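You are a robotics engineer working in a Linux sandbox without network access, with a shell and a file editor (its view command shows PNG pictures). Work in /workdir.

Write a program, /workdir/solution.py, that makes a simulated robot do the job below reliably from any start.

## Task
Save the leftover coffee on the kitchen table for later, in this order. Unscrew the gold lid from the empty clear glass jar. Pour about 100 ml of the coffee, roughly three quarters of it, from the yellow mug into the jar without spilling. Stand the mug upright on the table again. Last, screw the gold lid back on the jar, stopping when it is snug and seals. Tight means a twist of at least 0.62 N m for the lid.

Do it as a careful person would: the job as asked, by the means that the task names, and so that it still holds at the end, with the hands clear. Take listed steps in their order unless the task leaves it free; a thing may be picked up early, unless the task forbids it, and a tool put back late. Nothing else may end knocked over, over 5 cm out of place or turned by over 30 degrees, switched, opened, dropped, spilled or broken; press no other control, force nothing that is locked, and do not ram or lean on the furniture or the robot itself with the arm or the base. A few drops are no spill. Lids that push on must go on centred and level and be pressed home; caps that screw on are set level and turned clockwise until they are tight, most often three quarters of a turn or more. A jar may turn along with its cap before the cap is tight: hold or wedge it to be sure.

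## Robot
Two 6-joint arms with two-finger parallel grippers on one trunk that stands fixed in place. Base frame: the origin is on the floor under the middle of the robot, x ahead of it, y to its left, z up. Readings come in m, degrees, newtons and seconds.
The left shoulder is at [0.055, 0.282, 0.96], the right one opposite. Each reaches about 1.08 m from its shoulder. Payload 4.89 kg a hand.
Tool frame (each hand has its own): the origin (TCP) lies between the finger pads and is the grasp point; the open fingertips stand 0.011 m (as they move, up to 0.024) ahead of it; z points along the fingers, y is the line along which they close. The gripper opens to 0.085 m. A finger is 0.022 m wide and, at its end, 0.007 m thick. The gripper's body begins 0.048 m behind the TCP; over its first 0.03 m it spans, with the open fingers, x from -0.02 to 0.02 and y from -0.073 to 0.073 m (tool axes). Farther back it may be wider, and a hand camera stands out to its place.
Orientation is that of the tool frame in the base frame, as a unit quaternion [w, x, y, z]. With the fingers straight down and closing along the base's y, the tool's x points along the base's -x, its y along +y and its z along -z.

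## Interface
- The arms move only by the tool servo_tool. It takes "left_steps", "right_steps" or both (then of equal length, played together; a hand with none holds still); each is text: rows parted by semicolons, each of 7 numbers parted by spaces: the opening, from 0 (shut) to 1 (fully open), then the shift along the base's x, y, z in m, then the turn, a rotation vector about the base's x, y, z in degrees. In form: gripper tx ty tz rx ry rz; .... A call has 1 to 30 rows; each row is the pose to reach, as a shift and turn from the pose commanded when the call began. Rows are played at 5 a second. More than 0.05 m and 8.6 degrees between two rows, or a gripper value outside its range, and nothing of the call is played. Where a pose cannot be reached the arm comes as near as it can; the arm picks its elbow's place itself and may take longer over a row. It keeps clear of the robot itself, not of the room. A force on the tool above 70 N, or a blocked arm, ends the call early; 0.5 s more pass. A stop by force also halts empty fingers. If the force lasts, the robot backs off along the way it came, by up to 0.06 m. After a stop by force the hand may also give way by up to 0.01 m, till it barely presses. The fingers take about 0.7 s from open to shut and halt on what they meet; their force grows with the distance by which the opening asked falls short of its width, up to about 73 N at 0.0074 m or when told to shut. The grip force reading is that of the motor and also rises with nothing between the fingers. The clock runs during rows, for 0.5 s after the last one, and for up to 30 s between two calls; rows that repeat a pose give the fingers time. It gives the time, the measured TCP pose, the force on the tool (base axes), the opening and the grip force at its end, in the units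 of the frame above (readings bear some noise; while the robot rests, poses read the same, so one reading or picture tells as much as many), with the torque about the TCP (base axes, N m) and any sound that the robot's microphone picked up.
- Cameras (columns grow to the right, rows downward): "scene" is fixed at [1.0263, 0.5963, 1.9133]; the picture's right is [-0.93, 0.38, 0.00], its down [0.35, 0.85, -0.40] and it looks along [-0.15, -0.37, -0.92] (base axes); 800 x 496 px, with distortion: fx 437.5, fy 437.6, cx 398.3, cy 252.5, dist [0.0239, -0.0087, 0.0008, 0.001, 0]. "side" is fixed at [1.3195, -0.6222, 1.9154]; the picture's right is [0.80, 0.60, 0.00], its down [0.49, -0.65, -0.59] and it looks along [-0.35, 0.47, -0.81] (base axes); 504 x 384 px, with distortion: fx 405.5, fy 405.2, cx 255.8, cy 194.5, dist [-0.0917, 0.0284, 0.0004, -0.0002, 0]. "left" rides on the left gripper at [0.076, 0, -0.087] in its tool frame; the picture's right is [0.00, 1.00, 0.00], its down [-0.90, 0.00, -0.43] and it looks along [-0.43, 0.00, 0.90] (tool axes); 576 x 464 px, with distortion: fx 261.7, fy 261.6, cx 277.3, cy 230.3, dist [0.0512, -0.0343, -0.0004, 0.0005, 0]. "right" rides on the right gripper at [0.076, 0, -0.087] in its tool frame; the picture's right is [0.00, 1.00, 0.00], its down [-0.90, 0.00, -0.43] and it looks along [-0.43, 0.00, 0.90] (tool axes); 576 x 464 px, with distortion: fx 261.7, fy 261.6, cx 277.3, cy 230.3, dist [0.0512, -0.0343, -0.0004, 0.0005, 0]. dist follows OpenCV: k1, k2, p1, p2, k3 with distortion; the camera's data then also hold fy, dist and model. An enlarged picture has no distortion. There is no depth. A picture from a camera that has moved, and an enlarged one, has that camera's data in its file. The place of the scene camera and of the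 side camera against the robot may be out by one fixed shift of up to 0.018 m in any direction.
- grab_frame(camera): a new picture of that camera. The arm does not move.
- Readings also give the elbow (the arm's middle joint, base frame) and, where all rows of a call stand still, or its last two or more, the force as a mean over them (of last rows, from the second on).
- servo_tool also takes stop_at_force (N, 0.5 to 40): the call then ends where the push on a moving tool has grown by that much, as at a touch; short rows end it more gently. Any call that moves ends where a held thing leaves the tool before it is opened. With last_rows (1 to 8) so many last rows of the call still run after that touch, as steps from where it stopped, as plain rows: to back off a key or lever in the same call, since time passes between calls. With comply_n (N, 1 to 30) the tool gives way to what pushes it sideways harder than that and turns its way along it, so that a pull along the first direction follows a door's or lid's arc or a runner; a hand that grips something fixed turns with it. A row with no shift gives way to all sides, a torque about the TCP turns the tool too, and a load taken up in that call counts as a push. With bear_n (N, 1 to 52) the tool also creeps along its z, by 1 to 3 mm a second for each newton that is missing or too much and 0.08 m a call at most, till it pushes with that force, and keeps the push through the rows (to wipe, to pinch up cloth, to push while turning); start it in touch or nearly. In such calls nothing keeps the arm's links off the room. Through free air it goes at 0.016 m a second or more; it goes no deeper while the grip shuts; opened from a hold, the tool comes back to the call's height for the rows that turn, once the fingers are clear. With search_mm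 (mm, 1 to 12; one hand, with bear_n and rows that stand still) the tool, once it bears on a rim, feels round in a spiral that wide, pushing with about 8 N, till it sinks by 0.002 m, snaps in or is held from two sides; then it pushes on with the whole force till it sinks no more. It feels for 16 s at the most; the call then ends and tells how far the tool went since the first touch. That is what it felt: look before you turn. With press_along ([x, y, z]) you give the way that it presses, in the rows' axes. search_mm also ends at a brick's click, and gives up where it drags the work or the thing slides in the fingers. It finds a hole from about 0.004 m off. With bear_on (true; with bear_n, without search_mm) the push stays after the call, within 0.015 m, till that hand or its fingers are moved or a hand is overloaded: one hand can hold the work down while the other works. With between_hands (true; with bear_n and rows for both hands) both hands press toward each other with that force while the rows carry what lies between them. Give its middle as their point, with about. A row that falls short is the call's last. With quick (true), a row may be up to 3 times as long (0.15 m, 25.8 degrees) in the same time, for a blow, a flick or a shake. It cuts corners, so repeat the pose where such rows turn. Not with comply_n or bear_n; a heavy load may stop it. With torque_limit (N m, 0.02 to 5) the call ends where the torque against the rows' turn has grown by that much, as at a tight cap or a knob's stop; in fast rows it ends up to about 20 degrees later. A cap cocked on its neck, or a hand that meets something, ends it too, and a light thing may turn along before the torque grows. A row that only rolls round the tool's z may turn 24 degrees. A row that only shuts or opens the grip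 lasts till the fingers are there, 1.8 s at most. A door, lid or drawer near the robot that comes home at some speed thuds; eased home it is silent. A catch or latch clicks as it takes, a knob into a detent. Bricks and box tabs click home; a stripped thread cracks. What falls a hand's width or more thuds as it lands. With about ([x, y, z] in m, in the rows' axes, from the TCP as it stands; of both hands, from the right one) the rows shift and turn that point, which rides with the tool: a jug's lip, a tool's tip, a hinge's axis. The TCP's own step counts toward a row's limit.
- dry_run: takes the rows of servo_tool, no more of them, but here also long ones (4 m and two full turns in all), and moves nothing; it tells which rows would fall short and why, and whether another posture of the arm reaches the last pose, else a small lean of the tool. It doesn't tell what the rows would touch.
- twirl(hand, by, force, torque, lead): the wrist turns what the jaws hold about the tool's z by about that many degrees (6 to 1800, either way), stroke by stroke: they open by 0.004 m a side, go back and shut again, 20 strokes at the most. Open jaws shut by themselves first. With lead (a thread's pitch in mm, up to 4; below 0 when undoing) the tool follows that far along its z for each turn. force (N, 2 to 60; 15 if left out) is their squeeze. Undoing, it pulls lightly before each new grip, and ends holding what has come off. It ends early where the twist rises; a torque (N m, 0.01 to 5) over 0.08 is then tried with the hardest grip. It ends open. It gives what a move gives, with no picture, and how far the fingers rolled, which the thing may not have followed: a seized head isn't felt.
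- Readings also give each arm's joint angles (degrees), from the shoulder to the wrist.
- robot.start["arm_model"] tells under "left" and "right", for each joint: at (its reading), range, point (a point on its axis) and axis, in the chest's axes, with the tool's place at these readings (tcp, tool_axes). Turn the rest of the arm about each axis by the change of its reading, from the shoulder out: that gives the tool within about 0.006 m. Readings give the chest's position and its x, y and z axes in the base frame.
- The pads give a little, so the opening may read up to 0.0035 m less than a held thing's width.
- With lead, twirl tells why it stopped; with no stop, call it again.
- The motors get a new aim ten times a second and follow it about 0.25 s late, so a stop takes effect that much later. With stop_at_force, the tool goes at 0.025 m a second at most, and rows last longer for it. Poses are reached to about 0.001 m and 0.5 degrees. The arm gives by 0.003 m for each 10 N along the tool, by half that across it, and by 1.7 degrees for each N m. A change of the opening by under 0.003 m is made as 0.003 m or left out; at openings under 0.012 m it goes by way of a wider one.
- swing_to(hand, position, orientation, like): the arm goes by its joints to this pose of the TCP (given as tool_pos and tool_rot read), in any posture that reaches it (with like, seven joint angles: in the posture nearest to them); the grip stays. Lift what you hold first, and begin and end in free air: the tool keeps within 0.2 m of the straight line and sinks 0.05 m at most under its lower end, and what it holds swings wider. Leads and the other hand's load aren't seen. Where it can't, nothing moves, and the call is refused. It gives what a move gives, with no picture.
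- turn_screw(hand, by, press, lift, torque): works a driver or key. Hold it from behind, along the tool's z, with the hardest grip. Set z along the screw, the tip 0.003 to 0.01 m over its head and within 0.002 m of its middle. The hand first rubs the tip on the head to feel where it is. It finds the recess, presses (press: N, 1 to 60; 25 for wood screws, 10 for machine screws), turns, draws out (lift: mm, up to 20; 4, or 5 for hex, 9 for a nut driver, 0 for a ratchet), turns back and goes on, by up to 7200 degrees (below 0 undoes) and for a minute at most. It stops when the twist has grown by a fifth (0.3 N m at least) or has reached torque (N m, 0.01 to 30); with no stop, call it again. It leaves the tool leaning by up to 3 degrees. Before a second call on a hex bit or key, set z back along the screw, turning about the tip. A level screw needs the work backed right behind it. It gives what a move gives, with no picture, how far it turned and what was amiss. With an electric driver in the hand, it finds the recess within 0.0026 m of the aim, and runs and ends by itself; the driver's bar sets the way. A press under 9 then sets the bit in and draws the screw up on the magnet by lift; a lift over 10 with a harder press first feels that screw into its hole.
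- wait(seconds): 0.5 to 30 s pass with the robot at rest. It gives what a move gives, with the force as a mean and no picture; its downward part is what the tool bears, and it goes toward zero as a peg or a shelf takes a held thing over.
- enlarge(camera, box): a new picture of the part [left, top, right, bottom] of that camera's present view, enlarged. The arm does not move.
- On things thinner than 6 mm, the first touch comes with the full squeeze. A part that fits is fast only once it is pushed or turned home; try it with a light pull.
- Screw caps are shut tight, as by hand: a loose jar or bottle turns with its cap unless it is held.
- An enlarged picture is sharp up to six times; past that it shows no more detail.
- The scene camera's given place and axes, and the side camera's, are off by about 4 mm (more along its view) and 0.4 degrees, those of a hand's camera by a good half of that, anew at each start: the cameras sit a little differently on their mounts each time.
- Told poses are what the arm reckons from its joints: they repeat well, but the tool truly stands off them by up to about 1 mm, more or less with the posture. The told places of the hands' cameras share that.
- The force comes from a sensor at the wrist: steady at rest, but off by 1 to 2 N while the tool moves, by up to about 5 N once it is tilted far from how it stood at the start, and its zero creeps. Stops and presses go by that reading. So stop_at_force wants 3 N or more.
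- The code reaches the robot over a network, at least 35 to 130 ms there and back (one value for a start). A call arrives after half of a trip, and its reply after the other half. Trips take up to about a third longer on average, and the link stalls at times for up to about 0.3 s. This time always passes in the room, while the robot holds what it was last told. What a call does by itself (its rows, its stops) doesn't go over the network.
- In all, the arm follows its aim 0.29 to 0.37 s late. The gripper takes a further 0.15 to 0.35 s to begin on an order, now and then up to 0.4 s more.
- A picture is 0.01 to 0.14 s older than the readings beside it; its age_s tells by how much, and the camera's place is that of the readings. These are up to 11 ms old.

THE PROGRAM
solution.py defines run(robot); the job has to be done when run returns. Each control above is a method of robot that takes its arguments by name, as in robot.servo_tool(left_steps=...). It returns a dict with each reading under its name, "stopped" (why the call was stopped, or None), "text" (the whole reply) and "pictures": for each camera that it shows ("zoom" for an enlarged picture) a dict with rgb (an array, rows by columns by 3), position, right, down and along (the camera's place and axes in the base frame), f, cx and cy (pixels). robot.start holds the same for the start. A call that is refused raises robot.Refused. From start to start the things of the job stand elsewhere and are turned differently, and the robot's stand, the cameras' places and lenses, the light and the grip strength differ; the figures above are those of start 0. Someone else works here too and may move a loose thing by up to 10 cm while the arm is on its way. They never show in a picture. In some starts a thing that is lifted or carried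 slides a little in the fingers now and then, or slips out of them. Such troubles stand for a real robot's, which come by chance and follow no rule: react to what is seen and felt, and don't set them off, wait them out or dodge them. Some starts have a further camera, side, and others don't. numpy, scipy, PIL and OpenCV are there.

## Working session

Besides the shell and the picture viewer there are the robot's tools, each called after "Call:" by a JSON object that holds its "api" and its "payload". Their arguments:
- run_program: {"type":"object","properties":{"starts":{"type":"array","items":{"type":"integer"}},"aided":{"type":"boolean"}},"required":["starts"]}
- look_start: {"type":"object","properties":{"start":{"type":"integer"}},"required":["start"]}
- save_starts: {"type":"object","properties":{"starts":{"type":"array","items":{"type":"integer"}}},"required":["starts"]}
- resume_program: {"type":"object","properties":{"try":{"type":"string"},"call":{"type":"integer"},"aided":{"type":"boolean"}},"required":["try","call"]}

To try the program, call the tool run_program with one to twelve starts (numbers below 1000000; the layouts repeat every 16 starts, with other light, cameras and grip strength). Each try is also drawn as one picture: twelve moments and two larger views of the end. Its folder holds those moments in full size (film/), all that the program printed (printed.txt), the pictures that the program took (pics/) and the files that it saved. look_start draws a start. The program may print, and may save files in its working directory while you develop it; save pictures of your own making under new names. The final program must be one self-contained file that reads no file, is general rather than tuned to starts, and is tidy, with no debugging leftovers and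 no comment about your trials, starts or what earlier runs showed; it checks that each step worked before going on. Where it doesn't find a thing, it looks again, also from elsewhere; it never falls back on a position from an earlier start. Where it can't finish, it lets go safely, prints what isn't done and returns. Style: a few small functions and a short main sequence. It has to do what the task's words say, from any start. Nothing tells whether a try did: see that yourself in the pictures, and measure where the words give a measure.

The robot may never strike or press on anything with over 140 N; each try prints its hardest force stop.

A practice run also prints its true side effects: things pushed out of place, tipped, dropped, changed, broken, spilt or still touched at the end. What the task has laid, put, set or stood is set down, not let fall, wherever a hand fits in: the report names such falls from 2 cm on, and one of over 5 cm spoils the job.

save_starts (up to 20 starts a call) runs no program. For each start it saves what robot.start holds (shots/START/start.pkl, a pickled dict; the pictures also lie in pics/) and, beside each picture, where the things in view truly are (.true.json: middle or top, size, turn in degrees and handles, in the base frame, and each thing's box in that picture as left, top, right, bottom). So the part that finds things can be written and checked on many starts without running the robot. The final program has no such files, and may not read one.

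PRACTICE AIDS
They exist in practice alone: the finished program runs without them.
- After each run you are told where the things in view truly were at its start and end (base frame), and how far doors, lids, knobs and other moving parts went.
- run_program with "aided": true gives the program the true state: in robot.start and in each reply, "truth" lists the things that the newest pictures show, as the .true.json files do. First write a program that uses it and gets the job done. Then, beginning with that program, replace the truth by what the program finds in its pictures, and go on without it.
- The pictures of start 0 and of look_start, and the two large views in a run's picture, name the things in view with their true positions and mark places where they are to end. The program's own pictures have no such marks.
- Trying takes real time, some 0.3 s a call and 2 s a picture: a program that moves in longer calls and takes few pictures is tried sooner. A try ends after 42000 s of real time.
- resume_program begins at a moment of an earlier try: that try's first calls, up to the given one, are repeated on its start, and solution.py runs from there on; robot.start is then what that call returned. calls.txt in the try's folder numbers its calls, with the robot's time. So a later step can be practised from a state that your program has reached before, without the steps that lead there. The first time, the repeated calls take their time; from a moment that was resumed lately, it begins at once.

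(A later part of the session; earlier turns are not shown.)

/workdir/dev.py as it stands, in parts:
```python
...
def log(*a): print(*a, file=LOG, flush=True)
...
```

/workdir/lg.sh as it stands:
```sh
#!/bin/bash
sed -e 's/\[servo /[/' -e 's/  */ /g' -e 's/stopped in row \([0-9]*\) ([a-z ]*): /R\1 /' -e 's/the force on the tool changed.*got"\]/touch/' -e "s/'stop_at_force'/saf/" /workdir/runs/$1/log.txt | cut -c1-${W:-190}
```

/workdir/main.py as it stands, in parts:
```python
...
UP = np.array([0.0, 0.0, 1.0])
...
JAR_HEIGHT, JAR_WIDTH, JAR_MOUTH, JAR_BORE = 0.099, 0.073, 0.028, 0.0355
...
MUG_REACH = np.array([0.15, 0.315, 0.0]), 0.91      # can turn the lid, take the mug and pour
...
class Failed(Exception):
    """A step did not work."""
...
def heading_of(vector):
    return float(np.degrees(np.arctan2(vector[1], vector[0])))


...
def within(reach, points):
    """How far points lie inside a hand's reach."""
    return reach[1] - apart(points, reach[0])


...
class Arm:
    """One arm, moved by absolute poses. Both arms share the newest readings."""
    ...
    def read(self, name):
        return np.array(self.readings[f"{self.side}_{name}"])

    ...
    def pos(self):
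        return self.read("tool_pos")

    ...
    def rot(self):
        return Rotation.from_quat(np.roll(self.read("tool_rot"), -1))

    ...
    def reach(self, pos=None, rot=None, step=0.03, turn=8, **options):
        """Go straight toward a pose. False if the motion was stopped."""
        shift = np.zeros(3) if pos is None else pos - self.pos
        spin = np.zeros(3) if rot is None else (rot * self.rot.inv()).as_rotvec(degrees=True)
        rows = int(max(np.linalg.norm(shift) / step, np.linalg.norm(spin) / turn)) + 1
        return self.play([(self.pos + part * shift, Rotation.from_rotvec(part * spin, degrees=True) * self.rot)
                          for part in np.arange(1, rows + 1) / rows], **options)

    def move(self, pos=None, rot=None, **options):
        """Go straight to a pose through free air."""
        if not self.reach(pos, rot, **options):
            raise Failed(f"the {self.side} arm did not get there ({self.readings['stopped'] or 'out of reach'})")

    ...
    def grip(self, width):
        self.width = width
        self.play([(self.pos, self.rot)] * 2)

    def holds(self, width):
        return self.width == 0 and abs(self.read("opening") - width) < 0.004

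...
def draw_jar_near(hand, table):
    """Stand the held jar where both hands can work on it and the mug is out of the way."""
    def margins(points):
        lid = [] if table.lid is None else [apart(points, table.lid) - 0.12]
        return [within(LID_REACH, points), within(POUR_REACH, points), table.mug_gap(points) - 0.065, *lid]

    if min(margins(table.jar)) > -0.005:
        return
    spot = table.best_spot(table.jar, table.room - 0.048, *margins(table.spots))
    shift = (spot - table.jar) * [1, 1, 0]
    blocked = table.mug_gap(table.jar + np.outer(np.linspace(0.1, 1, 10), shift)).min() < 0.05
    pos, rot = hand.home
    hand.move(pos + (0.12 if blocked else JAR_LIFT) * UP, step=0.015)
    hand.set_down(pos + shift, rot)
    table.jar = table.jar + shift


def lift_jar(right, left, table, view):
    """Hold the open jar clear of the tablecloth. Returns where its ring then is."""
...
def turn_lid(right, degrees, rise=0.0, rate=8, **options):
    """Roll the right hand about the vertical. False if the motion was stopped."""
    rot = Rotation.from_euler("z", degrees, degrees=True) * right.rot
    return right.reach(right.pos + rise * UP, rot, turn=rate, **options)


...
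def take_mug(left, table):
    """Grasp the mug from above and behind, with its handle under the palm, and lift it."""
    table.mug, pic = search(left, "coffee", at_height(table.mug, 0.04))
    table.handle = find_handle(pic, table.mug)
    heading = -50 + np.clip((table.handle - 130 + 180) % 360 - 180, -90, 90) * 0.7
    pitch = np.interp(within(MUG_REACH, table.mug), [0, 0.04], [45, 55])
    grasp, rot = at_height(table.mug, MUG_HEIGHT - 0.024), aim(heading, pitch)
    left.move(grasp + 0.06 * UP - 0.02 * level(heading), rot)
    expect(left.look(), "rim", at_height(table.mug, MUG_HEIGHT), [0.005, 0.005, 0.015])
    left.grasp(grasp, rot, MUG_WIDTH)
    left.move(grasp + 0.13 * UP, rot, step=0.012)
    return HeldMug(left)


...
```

```bash
cd /workdir && grep -H -e WEIGH -e jar_ml runs/027*/log.txt | cut -c6-170; echo; W=240 bash lg.sh 027_start58 | grep -v find_fingers | sed 's/mug\[[^]]*\] [-0-9]*\/[0-9]*//' | grep -B14 -A4 "== recover right" ; echo ------; W=260 bash lg.sh 027_start58 | grep -e HELD -e "held rim"; echo; W=300 bash lg.sh 027_start50 | grep -B4 -A1 "== recover right"
```

```text
027_start49/log.txt:WEIGH ml: mug lost, jar gained [31.2181 52.8797] sd [0.1073 0.1053] [0.1111 0.1321]
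027_start49/log.txt:     jar_ml 97.6 0.74
027_start50/log.txt:     jar_ml 99.2 0.69
027_start53/log.txt:WEIGH ml: mug lost, jar gained [101.2997 114.6789] sd [0.1414 0.1061] [0.1456 0.0968]
027_start53/log.txt:     jar_ml 99.9 0.85
027_start54/log.txt:WEIGH ml: mug lost, jar gained [70.7187 30.581 ] sd [0.1345 0.1356] [0.1275 0.2284]
027_start54/log.txt:     jar_ml 99.6 0.75
027_start58/log.txt:WEIGH ml: mug lost, jar gained [37.5892 76.4526] sd [0.1667 0.109 ] [0.1166 0.1299]
027_start58/log.txt:     jar_ml 88.4 0.76
027_start58/log.txt:     jar_ml 100.4 0.68
027_start62/log.txt:     jar_ml 100.1 0.7

 pic r #9
 find_circle lid [0.8718 0.1116 0.853 ] 0.99
[l t=31.7] p=[0.8685 0.1123 0.8099] f=[-1.4 -2.2 2.6] mz=0.37 o=0.0851 {saf: 8} jar[0.873,0.111,0.8] -2/0 lid[0.873,0.111,0.845] -2/0 
[l t=34.1] p=[0.8684 0.1122 0.81 ] f=[-1.9 -1.9 2.4] mz=0.31 o=0.0729 jar[0.873,0.111,0.8] -2/0 lid[0.874,0.112,0.845] -2/0 
[l t=35.3] p=[0.8685 0.1124 0.8277] f=[-1.3 -2.7 0.7] mz=0.4 o=0.0729 jar[0.874,0.112,0.818] -2/0 lid[0.874,0.112,0.863] -2/0 
[l t=37.8] p=[0.7794 0.0742 0.8308] f=[ 1.1 -0.5 8.1] mz=0.48 o=0.0663 jar[0.809,0.07,0.804] 22/15 lid[0.798,0.069,0.848] 21/15 
[l t=38.9] p=[0.7792 0.0742 0.8308] f=[-0.1 -2.7 3.1] mz=0.48 o=0.0663 {saf: 4} ["R3 touch jar[0.809,0.07,0.804] 22/15 lid[0.798,0.069,0.848] 21/15 
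== unscrew
[r t=40.2] p=[0.7643 0.047 0.9719] f=[ 1.2 -1. 0. ] mz=0.1 o=0.0851 jar[0.808,0.069,0.804] 22/14 lid[0.797,0.068,0.848] 21/14 
 pic r #10
 find_circle lid [0.7962 0.0684 0.853 ] 0.99
[r t=43.2] p=[0.7956 0.0689 0.9128] f=[ 0.2 -1.1 -0.1] mz=0.03 o=0.0851 jar[0.809,0.07,0.804] 22/14 lid[0.798,0.068,0.848] 21/14 
 pic r #11
 find_circle near lid [0.799 0.0633 0.853 ] 0.85
== recover right
[r t=44.5] p=[0.7956 0.0686 0.9127] f=[ 0.2 -1. 0. ] mz=0.02 o=0.0851 jar[0.809,0.07,0.804] 22/14 lid[0.798,0.068,0.848] 21/14 
[r t=46.0] p=[0.7947 0.0684 0.9873] f=[ 0.5 0.4 -0.5] mz=0.0 o=0.0851 ['right hand out of reach, approached as far as the arm can: row 4 (row 4: joint 3 at its end (1 is at the shoulder); short by 0.026 m and 0.0 degrees)'] jar[0.809,0.07,0
== recover left
[l t=47.6] p=[0.7791 0.0737 0.8311] f=[-0.7 -3. 3.1] mz=0.44 o=0.0851 jar[0.828,0.075,0.8] 14/0 lid[0.828,0.075,0.845] 14/0 
------
 find_circle held rim [ 0.8793 -0.0204 0.9751] 0.66
 HELD ml=135.2 pitch=55.7 rim=[ 0.0121 0.0002 -0.0196]
 find_circle held rim [0.806 0.1563 1.0197] 0.64
 HELD ml=131.6 pitch=57.1 rim=[ 0.0114 0.0006 -0.0209]
 find_circle held rim [0.7958 0.1568 1.0192] 0.65
 HELD ml=46.3 pitch=57.1 rim=[ 0.0112 0.0003 -0.0209]
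 find_circle held rim [0.7958 0.1557 1.0196] 0.61
 HELD ml=10.7 pitch=55.9 rim=[ 0.0115 -0.0005 -0.021 ]

 find_circle near coffee [ 0.8807 -0.0706 0.9227] 0.99
 HELD ml=130.6 pitch=55.8 rim=[ 0.0144 0.0005 -0.0211]
[l t=138.8] p=[ 0.8613 -0.1582 0.9523] f=[ 0.3 0.5 -2.7] mz=-0.07 o=0.0731 jar[0.797,0.063,0.8] 178/0 lid[0.778,-0.125,0.759] 179/0 mug[0.848,-0.15,0.929] 148/1
[l t=139.9] p=[ 0.8617 -0.1571 0.9383] f=[ 0.1 0.1 -2.4] mz=-0.02 o=0.0731 ['left hand out of reach, approached as far as the arm can: row 2 (row 2: joint 6 at its end (1 is at the shoulder); short by 0.015 m and 2.0 degrees)'] jar[0.797,0.063,0.8] 178/0 lid[0.778,-0.125,0.759] 179/0 mug[0.848,-0.14
== recover right
== recover left
```

```bash
cd /workdir && python3 - <<'E'
s=open('main.py').read()
def rep(a,b):
    global s
    assert s.count(a)==1,(s.count(a),a); s=s.replace(a,b)
rep('''    table.jar = table.jar + shift
''','''    table.jar = table.jar + shift
    if hand.pos[2] > pos[2] + 0.005 or not hand.holds(JAR_WIDTH):
        raise Failed("the jar has slid down in the fingers")
''')
rep('''    pitch = np.interp(within(MUG_REACH''','''    heading = min(heading, heading_of(table.mug - MUG_REACH[0]) - 8)    # the wrist turns no farther
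    pitch = np.interp(within(MUG_REACH''')
open('main.py','w').write(s)
E
cp main.py main_v4.py; cp main.py solution.py; python3 -m py_compile solution.py; awk 'length>120{print FILENAME": "FNR" "length}' solution.py; python3 -m pyflakes solution.py 2>&1 | head; grep -n -i -e "truth" -e "open(" -e "debug" -e "trial" solution.py; wc -l solution.py
```

```text
python3.13: No module named pyflakes
666 solution.py
```

Call:
{"api": "run_program", "payload": {"starts": [160000,160017,160034,160051,160068,160085,160102,160119,160136,160153,160170,160187], "aided": false}}

```text
start 160000: the program ran to its end; ended at 333 s after 185 calls; force stops 0; side effects: none; picture: runs/028_start160000/film.png
truly, at the start (base frame, m): empty jar middle [0.779, 0.109, 0.8], turned 85.0 degrees; mug middle [0.87, -0.008, 0.8], turned 130.0 degrees; kitchen table top [0.995, -0.075, 0.75], turned 180.0 degrees; sweetener box middle [0.765, -0.22, 0.778], turned 165.0 degrees; folded glasses middle [0.725, 0.26, 0.771], turned -118.0 degrees; lid middle [0.778, 0.11, 0.845], turned 85.0 degrees
truly, at the end (base frame, m): empty jar middle [0.767, 0.098, 0.8], turned 89.0 degrees; mug middle [0.867, -0.06, 0.8], turned -174.0 degrees; kitchen table top [0.995, -0.075, 0.75], turned 180.0 degrees; lid middle [0.767, 0.098, 0.845], turned -150.0 degrees; folded glasses middle [0.725, 0.26, 0.771], turned -118.0 degrees; sweetener box middle [0.765, -0.22, 0.778], turned 165.0 degrees; jug lid middle [0.904, -0.446, 0.929], turned to -0.0 degrees (shut 0.0, open 75.0); biscuit middle [0.858, -0.24, 0.778], turned 156.0 degrees; biscuit middle [0.874, -0.246, 0.778], turned 157.0 degrees; biscuit middle [0.89, -0.253, 0.778], turned 157.0 degrees; biscuit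 middle [0.906, -0.259, 0.778], turned 157.0 degrees
truly, parts that move: jug lid turns from 0 (shut) to 75 (open) degrees: -0 at the start, -0 to -0 on the way, -0 at the end
Mishap: the jar has slid down in the fingers.
Mishap: the left arm did not get there (stopped in row 11 (left hand): the held thing left the tool; the commanded pose is now the measured one).
The jar holds 94 ml of coffee.
The lid is tight at 0.85 N m.

start 160017: the program ran to its end; ended at 280 s after 151 calls; force stops 0; side effects: none; picture: runs/028_start160017/film.png
truly, at the start (base frame, m): empty jar middle [0.803, 0.106, 0.8], turned 178.0 degrees; mug middle [0.82, -0.008, 0.8], turned 130.0 degrees; kitchen table top [0.945, -0.075, 0.75], turned 180.0 degrees; sweetener box middle [0.715, -0.22, 0.778], turned 165.0 degrees; folded glasses middle [0.675, 0.26, 0.771], turned -118.0 degrees; biscuit middle [0.807, -0.242, 0.778], turned 158.0 degrees
truly, at the end (base frame, m): empty jar middle [0.764, 0.098, 0.8], turned 179.0 degrees; mug middle [0.82, -0.008, 0.8], turned 130.0 degrees; kitchen table top [0.945, -0.075, 0.75], turned 180.0 degrees; folded glasses middle [0.675, 0.26, 0.771], turned -118.0 degrees; sweetener box middle [0.715, -0.22, 0.778], turned 165.0 degrees; lid middle [0.765, 0.097, 0.845], turned -172.0 degrees; jug lid middle [0.854, -0.446, 0.929], turned to -0.0 degrees (shut 0.0, open 75.0); biscuit middle [0.808, -0.24, 0.778], turned 156.0 degrees; biscuit middle [0.824, -0.246, 0.778], turned 157.0 degrees; biscuit middle [0.84, -0.253, 0.778], turned 157.0 degrees; biscuit middle [0.856, -0.259, 0.778], turned 157.0 degrees; thermal jug middle [0.837, -0.44, 0.84], turned 162.0 degrees; biscuit middle [0.873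, -0.266, 0.778], turned 157.0 degrees; biscuit middle [0.889, -0.272, 0.778], turned 157.0 degrees; biscuit middle [0.905, -0.279, 0.778], turned 157.0 degrees
truly, parts that move: jug lid turns from 0 (shut) to 75 (open) degrees: -0 at the start, -0 to -0 on the way, -0 at the end
The jar holds 99 ml of coffee.
The lid is tight at 0.87 N m.

start 160034: the program ran to its end; ended at 302 s after 153 calls; force stops 0; side effects: none; picture: runs/028_start160034/film.png
truly, at the start (base frame, m): empty jar middle [0.795, 0.062, 0.8], turned 179.0 degrees; mug middle [0.87, -0.058, 0.8], turned 130.0 degrees; kitchen table top [0.995, -0.125, 0.75], turned 180.0 degrees; lid middle [0.795, 0.062, 0.845], turned 179.0 degrees; sweetener box middle [0.765, -0.27, 0.778], turned 165.0 degrees; folded glasses middle [0.725, 0.21, 0.771], turned -118.0 degrees
truly, at the end (base frame, m): empty jar middle [0.793, 0.064, 0.8], turned 177.0 degrees; mug middle [0.871, -0.059, 0.8], turned 130.0 degrees; kitchen table top [0.995, -0.125, 0.75], turned 180.0 degrees; folded glasses middle [0.725, 0.21, 0.771], turned -118.0 degrees; sweetener box middle [0.765, -0.27, 0.778], turned 165.0 degrees; lid middle [0.793, 0.064, 0.845], turned -77.0 degrees; biscuit middle [0.858, -0.29, 0.778], turned 156.0 degrees; biscuit middle [0.874, -0.296, 0.778], turned 157.0 degrees; jug lid middle [0.904, -0.496, 0.929], turned to -0.0 degrees (shut 0.0, open 75.0); biscuit middle [0.89, -0.303, 0.778], turned 157.0 degrees; biscuit middle [0.906, -0.309, 0.778], turned 157.0 degrees
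truly, parts that move: jug lid turns from 0 (shut) to 75 (open) degrees: -0 at the start, -0 to -0 on the way, -0 at the end
The jar holds 98 ml of coffee.
The lid is tight at 0.86 N m.

start 160051: the program ran to its end; ended at 552 s after 274 calls; force stops 0; side effects: none; picture: runs/028_start160051/film.png
truly, at the start (base frame, m): empty jar middle [0.69, 0.09, 0.8], turned -90.0 degrees; mug middle [0.82, -0.008, 0.8], turned 130.0 degrees; kitchen table top [0.945, -0.075, 0.75], turned 180.0 degrees; folded glasses middle [0.675, 0.26, 0.771], turned -118.0 degrees; lid middle [0.688, 0.091, 0.845], turned -90.0 degrees; sweetener box middle [0.715, -0.22, 0.778], turned 165.0 degrees
truly, at the end (base frame, m): empty jar middle [0.679, 0.091, 0.8], turned -61.0 degrees; mug middle [0.821, -0.009, 0.8], turned 130.0 degrees; kitchen table top [0.945, -0.075, 0.75], turned 180.0 degrees; lid middle [0.678, 0.092, 0.845], turned 146.0 degrees; folded glasses middle [0.675, 0.26, 0.771], turned -118.0 degrees; sweetener box middle [0.719, -0.217, 0.778], turned 165.0 degrees; jug lid middle [0.854, -0.446, 0.929], turned to -0.0 degrees (shut 0.0, open 75.0); biscuit middle [0.807, -0.239, 0.778], turned 157.0 degrees; biscuit middle [0.824, -0.246, 0.778], turned 158.0 degrees; biscuit middle [0.84, -0.252, 0.778], turned 158.0 degrees; biscuit middle [0.856, -0.259, 0.778], turned 158.0 degrees; thermal jug middle [0.837, -0.44, 0.84], turned 162.0 degrees; biscuit middle [0.873, -0.265, 0.778], turned 158.0 degrees; biscuit middle [0.889, -0.272, 0.778], turned 158.0 degrees; biscuit middle [0.905, -0.279, 0.778], turned 158.0 degrees
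truly, parts that move: jug lid turns from 0 (shut) to 75 (open) degrees: -0 at the start, -0 to -0 on the way, -0 at the end
The jar holds 94 ml of coffee.
Mishap: the lid does not get tight.
The lid is tight at 0.87 N m.

start 160068: the program ran to its end; ended at 292 s after 153 calls; force stops 0; side effects: none; picture: runs/028_start160068/film.png
truly, at the start (base frame, m): empty jar middle [0.686, 0.097, 0.8], turned 172.0 degrees; mug middle [0.82, -0.008, 0.8], turned 130.0 degrees; kitchen table top [0.945, -0.075, 0.75], turned 180.0 degrees; lid middle [0.685, 0.098, 0.845], turned 172.0 degrees; folded glasses middle [0.675, 0.26, 0.771], turned -118.0 degrees; sweetener box middle [0.715, -0.22, 0.778], turned 165.0 degrees; biscuit middle [0.807, -0.242, 0.778], turned 158.0 degrees
truly, at the end (base frame, m): empty jar middle [0.687, 0.1, 0.8], turned 178.0 degrees; mug middle [0.821, -0.009, 0.8], turned 129.0 degrees; kitchen table top [0.945, -0.075, 0.75], turned 180.0 degrees; lid middle [0.686, 0.101, 0.845], turned -84.0 degrees; folded glasses middle [0.675, 0.26, 0.771], turned -118.0 degrees; sweetener box middle [0.715, -0.22, 0.778], turned 165.0 degrees; jug lid middle [0.854, -0.446, 0.929], turned to -0.0 degrees (shut 0.0, open 75.0); biscuit middle [0.808, -0.24, 0.778], turned 156.0 degrees; biscuit middle [0.824, -0.246, 0.778], turned 157.0 degrees; biscuit middle [0.84, -0.253, 0.778], turned 157.0 degrees; biscuit middle [0.856, -0.259, 0.778], turned 157.0 degrees; thermal jug middle [0.837, -0.44, 0.84], turned 162.0 degrees; biscuit middle [0.873, -0.266, 0.778], turned 157.0 degrees; biscuit middle [0.889, -0.272, 0.778], turned 157.0 degrees; biscuit middle [0.905, -0.279, 0.778], turned 157.0 degrees
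truly, parts that move: jug lid turns from 0 (shut) to 75 (open) degrees: -0 at the start, -0 to -0 on the way, -0 at the end
The jar holds 101 ml of coffee.
The lid is tight at 0.87 N m.

start 160085: the program ran to its end; ended at 295 s after 148 calls; force stops 0; side effects: none; picture: runs/028_start160085/film.png
truly, at the start (base frame, m): empty jar middle [0.747, 0.106, 0.8], turned -83.0 degrees; mug middle [0.87, -0.008, 0.8], turned 130.0 degrees; kitchen table top [0.995, -0.075, 0.75], turned 180.0 degrees; lid middle [0.746, 0.107, 0.845], turned -83.0 degrees; folded glasses middle [0.725, 0.26, 0.771], turned -118.0 degrees; sweetener box middle [0.765, -0.22, 0.778], turned 165.0 degrees
truly, at the end (base frame, m): empty jar middle [0.749, 0.104, 0.8], turned -86.0 degrees; mug middle [0.87, -0.01, 0.8], turned 130.0 degrees; kitchen table top [0.995, -0.075, 0.75], turned 180.0 degrees; lid middle [0.748, 0.104, 0.845], turned -73.0 degrees; folded glasses middle [0.725, 0.26, 0.771], turned -118.0 degrees; sweetener box middle [0.765, -0.221, 0.778], turned 164.0 degrees; jug lid middle [0.904, -0.446, 0.929], turned to -0.0 degrees (shut 0.0, open 75.0); biscuit middle [0.858, -0.24, 0.778], turned 157.0 degrees; biscuit middle [0.874, -0.246, 0.778], turned 157.0 degrees; biscuit middle [0.89, -0.253, 0.778], turned 157.0 degrees; biscuit middle [0.907, -0.259, 0.778], turned 157.0 degrees
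truly, parts that move: jug lid turns from 0 (shut) to 75 (open) degrees: -0 at the start, -0 to -0 on the way, -0 at the end
The jar holds 96 ml of coffee.
The lid is tight at 0.88 N m.

start 160102: the program ran to its end; ended at 307 s after 156 calls; force stops 0; side effects: none; picture: runs/028_start160102/film.png
truly, at the start (base frame, m): empty jar middle [0.818, 0.106, 0.8], turned -179.0 degrees; mug middle [0.92, -0.008, 0.8], turned 130.0 degrees; kitchen table top [1.045, -0.075, 0.75], turned 180.0 degrees; sweetener box middle [0.815, -0.22, 0.778], turned 165.0 degrees; folded glasses middle [0.775, 0.26, 0.771], turned -118.0 degrees; lid middle [0.817, 0.107, 0.845], turned -179.0 degrees
truly, at the end (base frame, m): empty jar middle [0.776, 0.078, 0.8], turned -178.0 degrees; mug middle [0.92, -0.009, 0.8], turned 130.0 degrees; kitchen table top [1.045, -0.075, 0.75], turned 180.0 degrees; lid middle [0.775, 0.079, 0.845], turned -80.0 degrees; folded glasses middle [0.775, 0.26, 0.771], turned -118.0 degrees; sweetener box middle [0.815, -0.22, 0.778], turned 165.0 degrees; jug lid middle [0.954, -0.446, 0.929], turned to -0.0 degrees (shut 0.0, open 75.0); biscuit middle [0.908, -0.24, 0.778], turned 157.0 degrees
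truly, parts that move: jug lid turns from 0 (shut) to 75 (open) degrees: -0 at the start, -0 to -0 on the way, -0 at the end
The jar holds 99 ml of coffee.
The lid is tight at 0.83 N m.

start 160119: the program ran to its end; ended at 282 s after 149 calls; force stops 0; side effects: none; picture: runs/028_start160119/film.png
truly, at the start (base frame, m): empty jar middle [0.69, 0.097, 0.8], turned -3.0 degrees; mug middle [0.82, -0.008, 0.8], turned 130.0 degrees; kitchen table top [0.945, -0.075, 0.75], turned -180.0 degrees; lid middle [0.689, 0.098, 0.845], turned -3.0 degrees; folded glasses middle [0.675, 0.26, 0.771], turned -118.0 degrees; sweetener box middle [0.715, -0.22, 0.778], turned 165.0 degrees
truly, at the end (base frame, m): empty jar middle [0.69, 0.099, 0.8], turned -2.0 degrees; mug middle [0.819, -0.008, 0.8], turned 133.0 degrees; kitchen table top [0.945, -0.075, 0.75], turned -180.0 degrees; lid middle [0.689, 0.099, 0.845], turned 8.0 degrees; folded glasses middle [0.675, 0.26, 0.771], turned -118.0 degrees; sweetener box middle [0.717, -0.217, 0.778], turned 163.0 degrees; jug lid middle [0.854, -0.446, 0.929], turned to -0.0 degrees (shut 0.0, open 75.0); biscuit middle [0.808, -0.239, 0.778], turned 156.0 degrees; biscuit middle [0.824, -0.246, 0.778], turned 156.0 degrees; biscuit middle [0.84, -0.252, 0.778], turned 156.0 degrees; biscuit middle [0.857, -0.259, 0.778], turned 157.0 degrees; thermal jug middle [0.837, -0.44, 0.84], turned 162.0 degrees; biscuit middle [0.873, -0.265, 0.778], turned 157.0 degrees; biscuit middle [0.889, -0.272, 0.778], turned 157.0 degrees; biscuit middle [0.905, -0.278, 0.778], turned 157.0 degrees
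truly, parts that move: jug lid turns from 0 (shut) to 75 (open) degrees: -0 at the start, -0 to -0 on the way, -0 at the end
The jar holds 97 ml of coffee.
The lid is tight at 0.81 N m.

start 160136: the program ran to its end; ended at 328 s after 171 calls; force stops 0; side effects: none; picture: runs/028_start160136/film.png
truly, at the start (base frame, m): empty jar middle [0.742, 0.054, 0.8], turned -6.0 degrees; mug middle [0.87, -0.058, 0.8], turned 130.0 degrees; kitchen table top [0.995, -0.125, 0.75], turned -180.0 degrees; folded glasses middle [0.725, 0.21, 0.771], turned -118.0 degrees; lid middle [0.741, 0.055, 0.845], turned -6.0 degrees; sweetener box middle [0.765, -0.27, 0.778], turned 165.0 degrees; jug lid middle [0.904, -0.496, 0.929], turned to -0.0 degrees (shut 0.0, open 75.0); biscuit middle [0.857, -0.292, 0.778], turned 158.0 degrees; biscuit middle [0.873, -0.299, 0.778], turned 158.0 degrees
truly, at the end (base frame, m): empty jar middle [0.743, 0.06, 0.8], turned -3.0 degrees; mug middle [0.791, -0.066, 0.8], turned 128.0 degrees; kitchen table top [0.995, -0.125, 0.75], turned -180.0 degrees; folded glasses middle [0.725, 0.21, 0.771], turned -118.0 degrees; lid middle [0.742, 0.061, 0.845], turned 83.0 degrees; sweetener box middle [0.765, -0.27, 0.778], turned 165.0 degrees; biscuit middle [0.858, -0.289, 0.778], turned 156.0 degrees; biscuit middle [0.874, -0.296, 0.778], turned 157.0 degrees; jug lid middle [0.904, -0.496, 0.929], turned to -0.0 degrees (shut 0.0, open 75.0); biscuit middle [0.89, -0.302, 0.778], turned 157.0 degrees; biscuit middle [0.907, -0.309, 0.778], turned 157.0 degrees
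truly, parts that move: jug lid turns from 0 (shut) to 75 (open) degrees: -0 at the start, -0 to -0 on the way, -0 at the end
Mishap: the left arm did not get there (stopped in row 8 (left hand): the held thing left the tool; the commanded pose is now the measured one).
The jar holds 99 ml of coffee.
The lid is tight at 0.85 N m.

start 160153: the program ran to its end; ended at 280 s after 153 calls; force stops 0; side effects: none; picture: runs/028_start160153/film.png
truly, at the start (base frame, m): empty jar middle [0.695, 0.093, 0.8], turned 80.0 degrees; mug middle [0.82, -0.008, 0.8], turned 130.0 degrees; kitchen table top [0.945, -0.075, 0.75], turned 180.0 degrees; lid middle [0.694, 0.094, 0.845], turned 80.0 degrees; folded glasses middle [0.675, 0.26, 0.771], turned -118.0 degrees; sweetener box middle [0.715, -0.22, 0.778], turned 165.0 degrees
truly, at the end (base frame, m): empty jar middle [0.693, 0.098, 0.8], turned 85.0 degrees; mug middle [0.821, -0.009, 0.8], turned 130.0 degrees; kitchen table top [0.945, -0.075, 0.75], turned 180.0 degrees; lid middle [0.692, 0.099, 0.845], turned -177.0 degrees; folded glasses middle [0.675, 0.26, 0.771], turned -118.0 degrees; sweetener box middle [0.715, -0.22, 0.778], turned 165.0 degrees; jug lid middle [0.854, -0.446, 0.929], turned to -0.0 degrees (shut 0.0, open 75.0); biscuit middle [0.808, -0.24, 0.778], turned 156.0 degrees; biscuit middle [0.824, -0.246, 0.778], turned 157.0 degrees; biscuit middle [0.84, -0.253, 0.778], turned 157.0 degrees; biscuit middle [0.856, -0.259, 0.778], turned 157.0 degrees; thermal jug middle [0.837, -0.44, 0.84], turned 162.0 degrees; biscuit middle [0.873, -0.266, 0.778], turned 157.0 degrees; biscuit middle [0.889, -0.272, 0.778], turned 157.0 degrees; biscuit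 middle [0.905, -0.279, 0.778], turned 157.0 degrees
truly, parts that move: jug lid turns from 0 (shut) to 75 (open) degrees: -0 at the start, -0 to -0 on the way, -0 at the end
The jar holds 100 ml of coffee.
The lid is tight at 0.86 N m.

start 160170: the program ran to its end; ended at 296 s after 156 calls; force stops 0; side effects: none; picture: runs/028_start160170/film.png
truly, at the start (base frame, m): empty jar middle [0.873, 0.111, 0.8], turned -2.0 degrees; mug middle [0.87, -0.008, 0.8], turned 130.0 degrees; kitchen table top [0.995, -0.075, 0.75], turned 180.0 degrees; folded glasses middle [0.725, 0.26, 0.771], turned -118.0 degrees; sweetener box middle [0.765, -0.22, 0.778], turned 165.0 degrees; lid middle [0.873, 0.111, 0.845], turned -2.0 degrees
truly, at the end (base frame, m): empty jar middle [0.78, 0.072, 0.8], turned -3.0 degrees; mug middle [0.87, -0.009, 0.8], turned 135.0 degrees; kitchen table top [0.995, -0.075, 0.75], turned 180.0 degrees; folded glasses middle [0.725, 0.26, 0.771], turned -118.0 degrees; sweetener box middle [0.765, -0.22, 0.778], turned 165.0 degrees; lid middle [0.781, 0.071, 0.845], turned 97.0 degrees; jug lid middle [0.904, -0.446, 0.929], turned to -0.0 degrees (shut 0.0, open 75.0); biscuit middle [0.858, -0.24, 0.778], turned 156.0 degrees; biscuit middle [0.874, -0.246, 0.778], turned 157.0 degrees; biscuit middle [0.89, -0.253, 0.778], turned 157.0 degrees; biscuit middle [0.907, -0.259, 0.778], turned 157.0 degrees
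truly, parts that move: jug lid turns from 0 (shut) to 75 (open) degrees: -0 at the start, -0 to -0 on the way, -0 at the end
The jar holds 103 ml of coffee.
The lid is tight at 0.84 N m.

start 160187: the program ran to its end; ended at 288 s after 153 calls; force stops 0; side effects: none; picture: runs/028_start160187/film.png
truly, at the start (base frame, m): empty jar middle [0.715, 0.11, 0.8], turned 179.0 degrees; mug middle [0.82, -0.008, 0.8], turned 130.0 degrees; kitchen table top [0.945, -0.075, 0.75], turned 180.0 degrees; lid middle [0.714, 0.111, 0.845], turned 179.0 degrees; folded glasses middle [0.675, 0.26, 0.771], turned -118.0 degrees; sweetener box middle [0.715, -0.22, 0.778], turned 165.0 degrees
truly, at the end (base frame, m): empty jar middle [0.713, 0.116, 0.8], turned -177.0 degrees; mug middle [0.818, -0.01, 0.8], turned 139.0 degrees; kitchen table top [0.945, -0.075, 0.75], turned 180.0 degrees; lid middle [0.712, 0.117, 0.845], turned -73.0 degrees; folded glasses middle [0.675, 0.26, 0.771], turned -118.0 degrees; sweetener box middle [0.715, -0.22, 0.778], turned 165.0 degrees; jug lid middle [0.854, -0.446, 0.929], turned to -0.0 degrees (shut 0.0, open 75.0); biscuit middle [0.808, -0.24, 0.778], turned 156.0 degrees; biscuit middle [0.824, -0.246, 0.778], turned 157.0 degrees; biscuit middle [0.84, -0.253, 0.778], turned 157.0 degrees; biscuit middle [0.856, -0.259, 0.778], turned 157.0 degrees; thermal jug middle [0.837, -0.44, 0.84], turned 162.0 degrees; biscuit middle [0.873, -0.266, 0.778], turned 157.0 degrees; biscuit middle [0.889, -0.272, 0.778], turned 157.0 degrees; biscuit middle [0.905, -0.279, 0.778], turned 157.0 degrees
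truly, parts that move: jug lid turns from 0 (shut) to 75 (open) degrees: -0 at the start, -0 to -0 on the way, -0 at the end
The jar holds 95 ml of coffee.
The lid is tight at 0.84 N m.
```

View /workdir/runs/028_start160051/film.png

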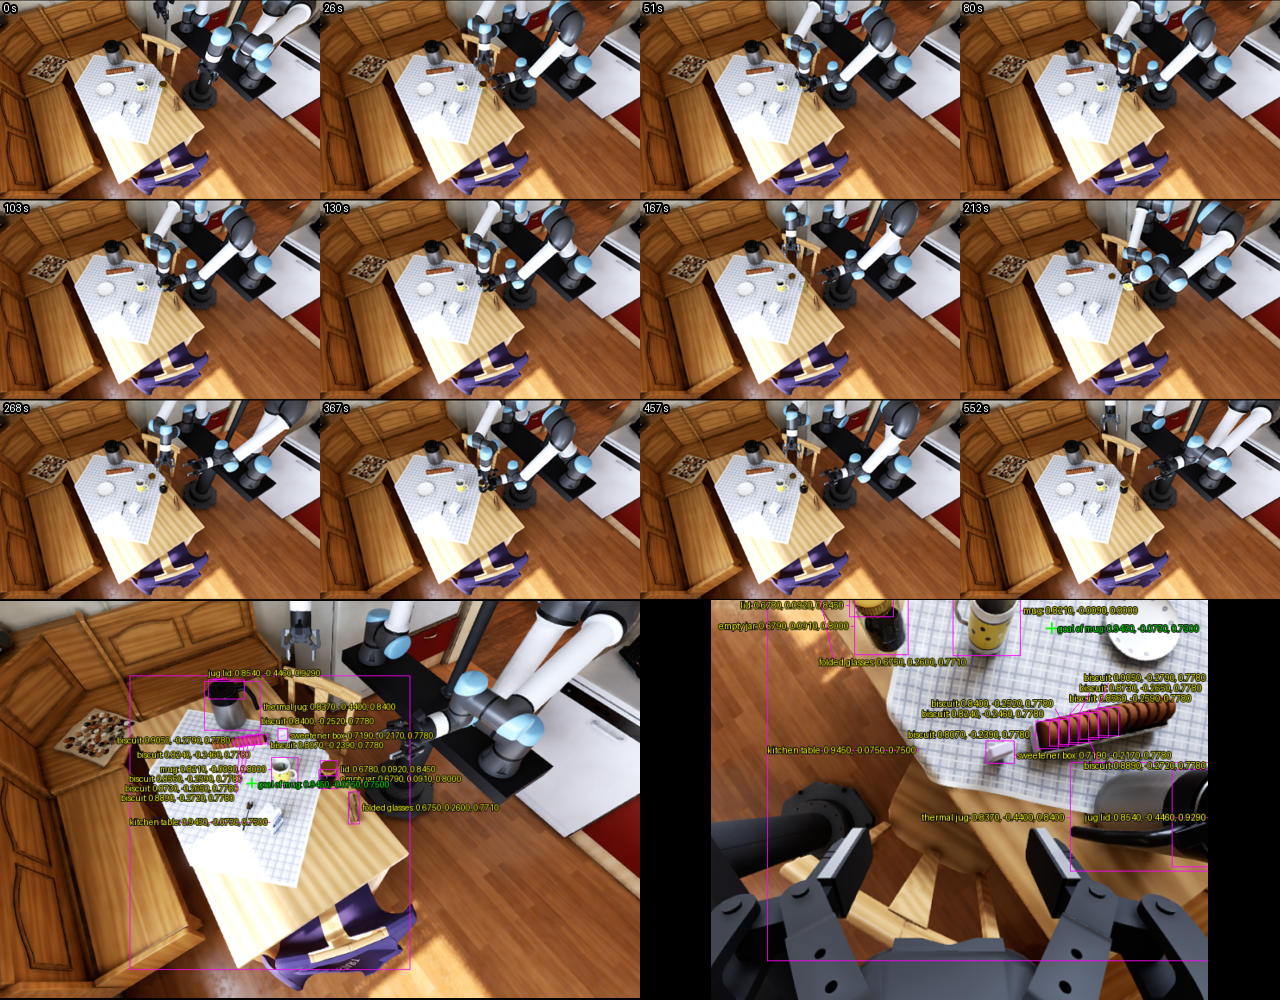

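```bash
cd /workdir; cmp main.py solution.py && echo same; ls runs/028_start160051 runs/028_start160051/film; sed -n '105,200p' runs/028_start160051/calls.txt | awk '{printf "%s:%s:%s ", $1,$2,substr($4,1,2)}'
```

```text
same
runs/028_start160051:
calls.txt
film
film.png
pics
printed.txt
solution.py

runs/028_start160051/film:
00_0s.png
01_26s.png
02_51s.png
03_80s.png
04_103s.png
05_130s.png
06_167s.png
07_213s.png
08_268s.png
09_367s.png
10_457s.png
11_552s.png
105:208.6:se 106:208.6:gr 107:210.2:se 108:210.2:gr 109:212.8:se 110:212.9:gr 111:218.0:se 112:221.9:se 113:225.0:se 114:225.9:se 115:228.2:se 116:229.6:se 117:231.5:se 118:231.6:gr 119:231.7:gr 120:236.1:se 121:238.6:se 122:242.8:se 123:244.3:se 124:245.9:se 125:247.1:se 126:247.2:gr 127:249.2:se 128:253.9:sw 129:254.9:se 130:258.7:sw 131:261.4:se 132:261.4:gr 133:263.5:se 134:263.6:gr 135:265.3:se 136:265.4:gr 137:267.6:se 138:267.7:gr 139:269.7:se 140:269.7:gr 141:273.3:se 142:275.8:se 143:276.7:se 144:276.8:gr 145:278.5:se 146:278.6:gr 147:283.2:se 148:283.2:gr 149:286.1:se 150:288.6:se 151:290.1:se 152:292.6:se 153:295.1:se 154:313.2:se 155:316.9:se 156:319.4:se 157:322.3:se 158:324.1:se 159:329.8:se 160:332.9:se 161:335.8:se 162:338.1:se 163:348.0:se 164:351.2:se 165:354.1:se 166:356.4:se 167:362.7:se 168:364.0:se 169:365.3:se 170:366.6:se 171:367.7:se 172:368.8:se 173:369.9:se 174:371.1:se 175:372.4:se 176:373.5:se 177:374.6:se 178:375.9:se 179:377.2:se 180:378.5:se 181:379.6:se 182:380.7:se 183:384.4:se 184:385.6:se 185:387.3:se 186:388.8:se 187:389.7:se 188:391.5:se 189:393.1:se 190:395.0:se 191:396.1:se 192:399.3:sw 193:401.2:se 194:402.5:sw 195:405.2:se 196:405.2:gr 197:406.6:se 198:406.7:gr 199:408.9:se 200:409.0:gr 
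```

```bash
cd /workdir && cat main.py dev.py > solution.py && python3 -m py_compile solution.py && echo ok
```

```text
ok
```

Call:
{"api": "run_program", "payload": {"starts": [160051], "aided": true}}

```text
start 160051: the program ran to its end; ended at 277 s after 148 calls; force stops 0; side effects: none; picture: runs/029_start160051/film.png
truly, at the start (base frame, m): empty jar middle [0.69, 0.09, 0.8], turned -90.0 degrees; mug middle [0.82, -0.008, 0.8], turned 130.0 degrees; kitchen table top [0.945, -0.075, 0.75], turned 180.0 degrees; folded glasses middle [0.675, 0.26, 0.771], turned -118.0 degrees; lid middle [0.688, 0.091, 0.845], turned -90.0 degrees; sweetener box middle [0.715, -0.22, 0.778], turned 165.0 degrees
truly, at the end (base frame, m): empty jar middle [0.689, 0.092, 0.8], turned -92.0 degrees; mug middle [0.82, -0.008, 0.8], turned 131.0 degrees; kitchen table top [0.945, -0.075, 0.75], turned 180.0 degrees; lid middle [0.688, 0.093, 0.845], turned -75.0 degrees; folded glasses middle [0.675, 0.26, 0.771], turned -118.0 degrees; sweetener box middle [0.715, -0.22, 0.778], turned 165.0 degrees; jug lid middle [0.854, -0.446, 0.929], turned to -0.0 degrees (shut 0.0, open 75.0); biscuit middle [0.808, -0.24, 0.778], turned 156.0 degrees; biscuit middle [0.824, -0.246, 0.778], turned 156.0 degrees; biscuit middle [0.84, -0.253, 0.778], turned 156.0 degrees; biscuit middle [0.856, -0.259, 0.778], turned 157.0 degrees; thermal jug middle [0.837, -0.44, 0.84], turned 162.0 degrees; biscuit middle [0.873, -0.266, 0.778], turned 157.0 degrees; biscuit middle [0.889, -0.272, 0.778], turned 157.0 degrees; biscuit middle [0.905, -0.279, 0.778], turned 157.0 degrees
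truly, parts that move: jug lid turns from 0 (shut) to 75 (open) degrees: -0 at the start, -0 to -0 on the way, -0 at the end
The jar holds 103 ml of coffee.
The lid is tight at 0.86 N m.
```

```bash
cd /workdir && cp main.py solution.py; sed -n '14,90p' runs/028_start160051/calls.txt | awk '{printf "%s:%s:%s ", $1,$2,substr($4,1,2)}'; echo; ls runs/028_start160051/pics | grep png | tr '\n' ' '; python3 - <<'E'
from PIL import Image
import glob
fs=[f for f in sorted(glob.glob('/workdir/runs/028_start160051/pics/*right.png')) if 16<int(f.split('/')[-1][:3])<210]
print([f.split('/')[-1][:3] for f in fs])
E
```

```text
14:20.7:se 15:20.8:gr 16:21.9:se 17:22.0:gr 18:24.2:se 19:24.3:gr 20:26.2:se 21:26.3:gr 22:29.9:se 23:32.2:se 24:33.1:se 25:33.1:gr 26:35.8:se 27:35.9:gr 28:38.8:se 29:41.1:se 30:42.6:se 31:44.3:se 32:45.1:se 33:47.5:se 34:50.6:se 35:52.2:se 36:53.7:se 37:56.8:se 38:59.1:se 39:62.2:se 40:63.7:se 41:65.2:se 42:68.3:se 43:70.6:se 44:73.7:se 45:75.3:se 46:76.8:se 47:79.9:se 48:82.2:se 49:85.9:se 50:87.4:se 51:88.9:se 52:91.8:se 53:94.1:se 54:97.2:se 55:98.8:se 56:100.1:se 57:103.2:se 58:105.5:se 59:109.2:se 60:110.8:se 61:112.5:se 62:115.5:se 63:117.8:se 64:120.9:se 65:122.6:se 66:124.1:se 67:127.2:se 68:129.5:se 69:132.6:se 70:134.4:se 71:135.9:se 72:138.9:se 73:141.4:se 74:144.6:se 75:146.7:se 76:147.6:se 77:150.1:se 78:151.8:se 79:156.2:se 80:157.7:se 81:159.2:se 82:160.7:se 83:162.6:se 84:167.1:se 85:167.2:gr 86:168.3:se 87:172.2:sw 88:174.2:se 89:178.3:sw 90:181.9:se 
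000_left.png 000_right.png 000_scene.png 000_side.png 004_right.png 006_right.png 008_right.png 011_right.png 013_right.png 018_right.png 020_right.png 022_right.png 025_right.png 030_right.png 032_right.png 110_right.png 117_left.png 119_left.png 124_left.png 126_left.png 129_left.png 131_left.png 134_left.png 136_left.png 139_left.png 148_right.png 149_left.png 157_left.png 164_right.png 166_right.png 168_right.png 171_right.png 173_right.png 177_right.png 179_right.png 182_right.png 235_right.png 237_right.png 240_right.png 242_right.png 246_right.png 248_right.png 268_right.png 270_right.png 272_right.png 274_right.png 278_right.png 280_right.png 282_right.png 313_right.png ['018', '020', '022', '025', '030', '032', '110', '148', '164', '166', '168', '171', '173', '177', '179', '182']
```

```bash
cd /workdir && cat main.py dev.py > solution.py && cat >> solution.py <<'E'

def run(robot):
    readings = dict(robot.start)
    left, right = Arm(robot, "left", readings), Arm(robot, "right", readings)
    left.width = right.width = 0
    def show():
        log("      L", left.pos, left.read("opening"), left.read("grasp_force"), left.read("ft_force"), left.read("torque"), "R grip", right.read("grasp_force"))
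    show(); log([(t["name"], t["centre"], t["yaw"]) for t in robot.start.get("truth", []) if t["name"] in ("lid", "empty jar")])
    pos, heading = right.pos, heading_of(-right.rot.apply([1, 0, 0])) 
    start = right.rot
    for stroke in range(3):
        if stroke == 0:
            turn_lid(right, 90, rise=0.001); show()
        else:
            for _ in range(6): turn_lid(right, 15); show()
        right.reach(right.pos + 0.012 * UP, step=0.002, stop_at_force=6)
        right.grip(0.86); right.move(pos, start); right.grip(0); show()
E
python3 -m py_compile solution.py && echo ok
```

```text
ok
```

Call:
{"api": "resume_program", "payload": {"try": "028_start160051", "call": 33, "aided": true}}

```text
start 160051: the program ran to its end; ended at 90 s after 25 calls; force stops 0; side effects: empty jar is still touched; empty jar/cap is still touched; picture: runs/030_start160051/film.png
truly, at the start (base frame, m): empty jar middle [0.69, 0.09, 0.8], turned -90.0 degrees; mug middle [0.82, -0.008, 0.8], turned 130.0 degrees; kitchen table top [0.945, -0.075, 0.75], turned 180.0 degrees; folded glasses middle [0.675, 0.26, 0.771], turned -118.0 degrees; lid middle [0.688, 0.091, 0.845], turned -90.0 degrees; sweetener box middle [0.715, -0.22, 0.778], turned 165.0 degrees
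truly, at the end (base frame, m): empty jar middle [0.689, 0.091, 0.805], turned -89.0 degrees; mug middle [0.82, -0.008, 0.8], turned 130.0 degrees; kitchen table top [0.945, -0.075, 0.75], turned 180.0 degrees; lid middle [0.688, 0.091, 0.853], turned -180.0 degrees; folded glasses middle [0.675, 0.26, 0.771], turned -118.0 degrees; milk carton middle [0.97, 0.15, 0.809], turned -155.0 degrees; sweetener box middle [0.715, -0.22, 0.778], turned 165.0 degrees; teaspoon middle [1.035, 0.06, 0.756], turned -130.0 degrees; biscuit middle [0.808, -0.24, 0.778], turned 156.0 degrees; biscuit middle [0.824, -0.246, 0.778], turned 156.0 degrees; biscuit middle [0.84, -0.253, 0.778], turned 156.0 degrees; tablecloth middle [1.011, -0.11, 0.739], its own corners [[1.02, 0.41, 0.751], [0.592, -0.11, 0.654], [1.02, -0.631, 0.751], [1.297, -0.112, 0.504]], 89% lying open; biscuit middle [0.856, -0.259, 0.778], turned 156.0 degrees; biscuit middle [0.873, -0.266, 0.778], turned 156.0 degrees; biscuit middle [0.889, -0.273, 0.778], turned 156.0 degrees; biscuit middle [0.905, -0.279, 0.778], turned 156.0 degrees
truly, parts that move: jug lid turns from 0 (shut) to 75 (open) degrees: -0 at the start, -0 to -0 on the way, -0 at the end
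```

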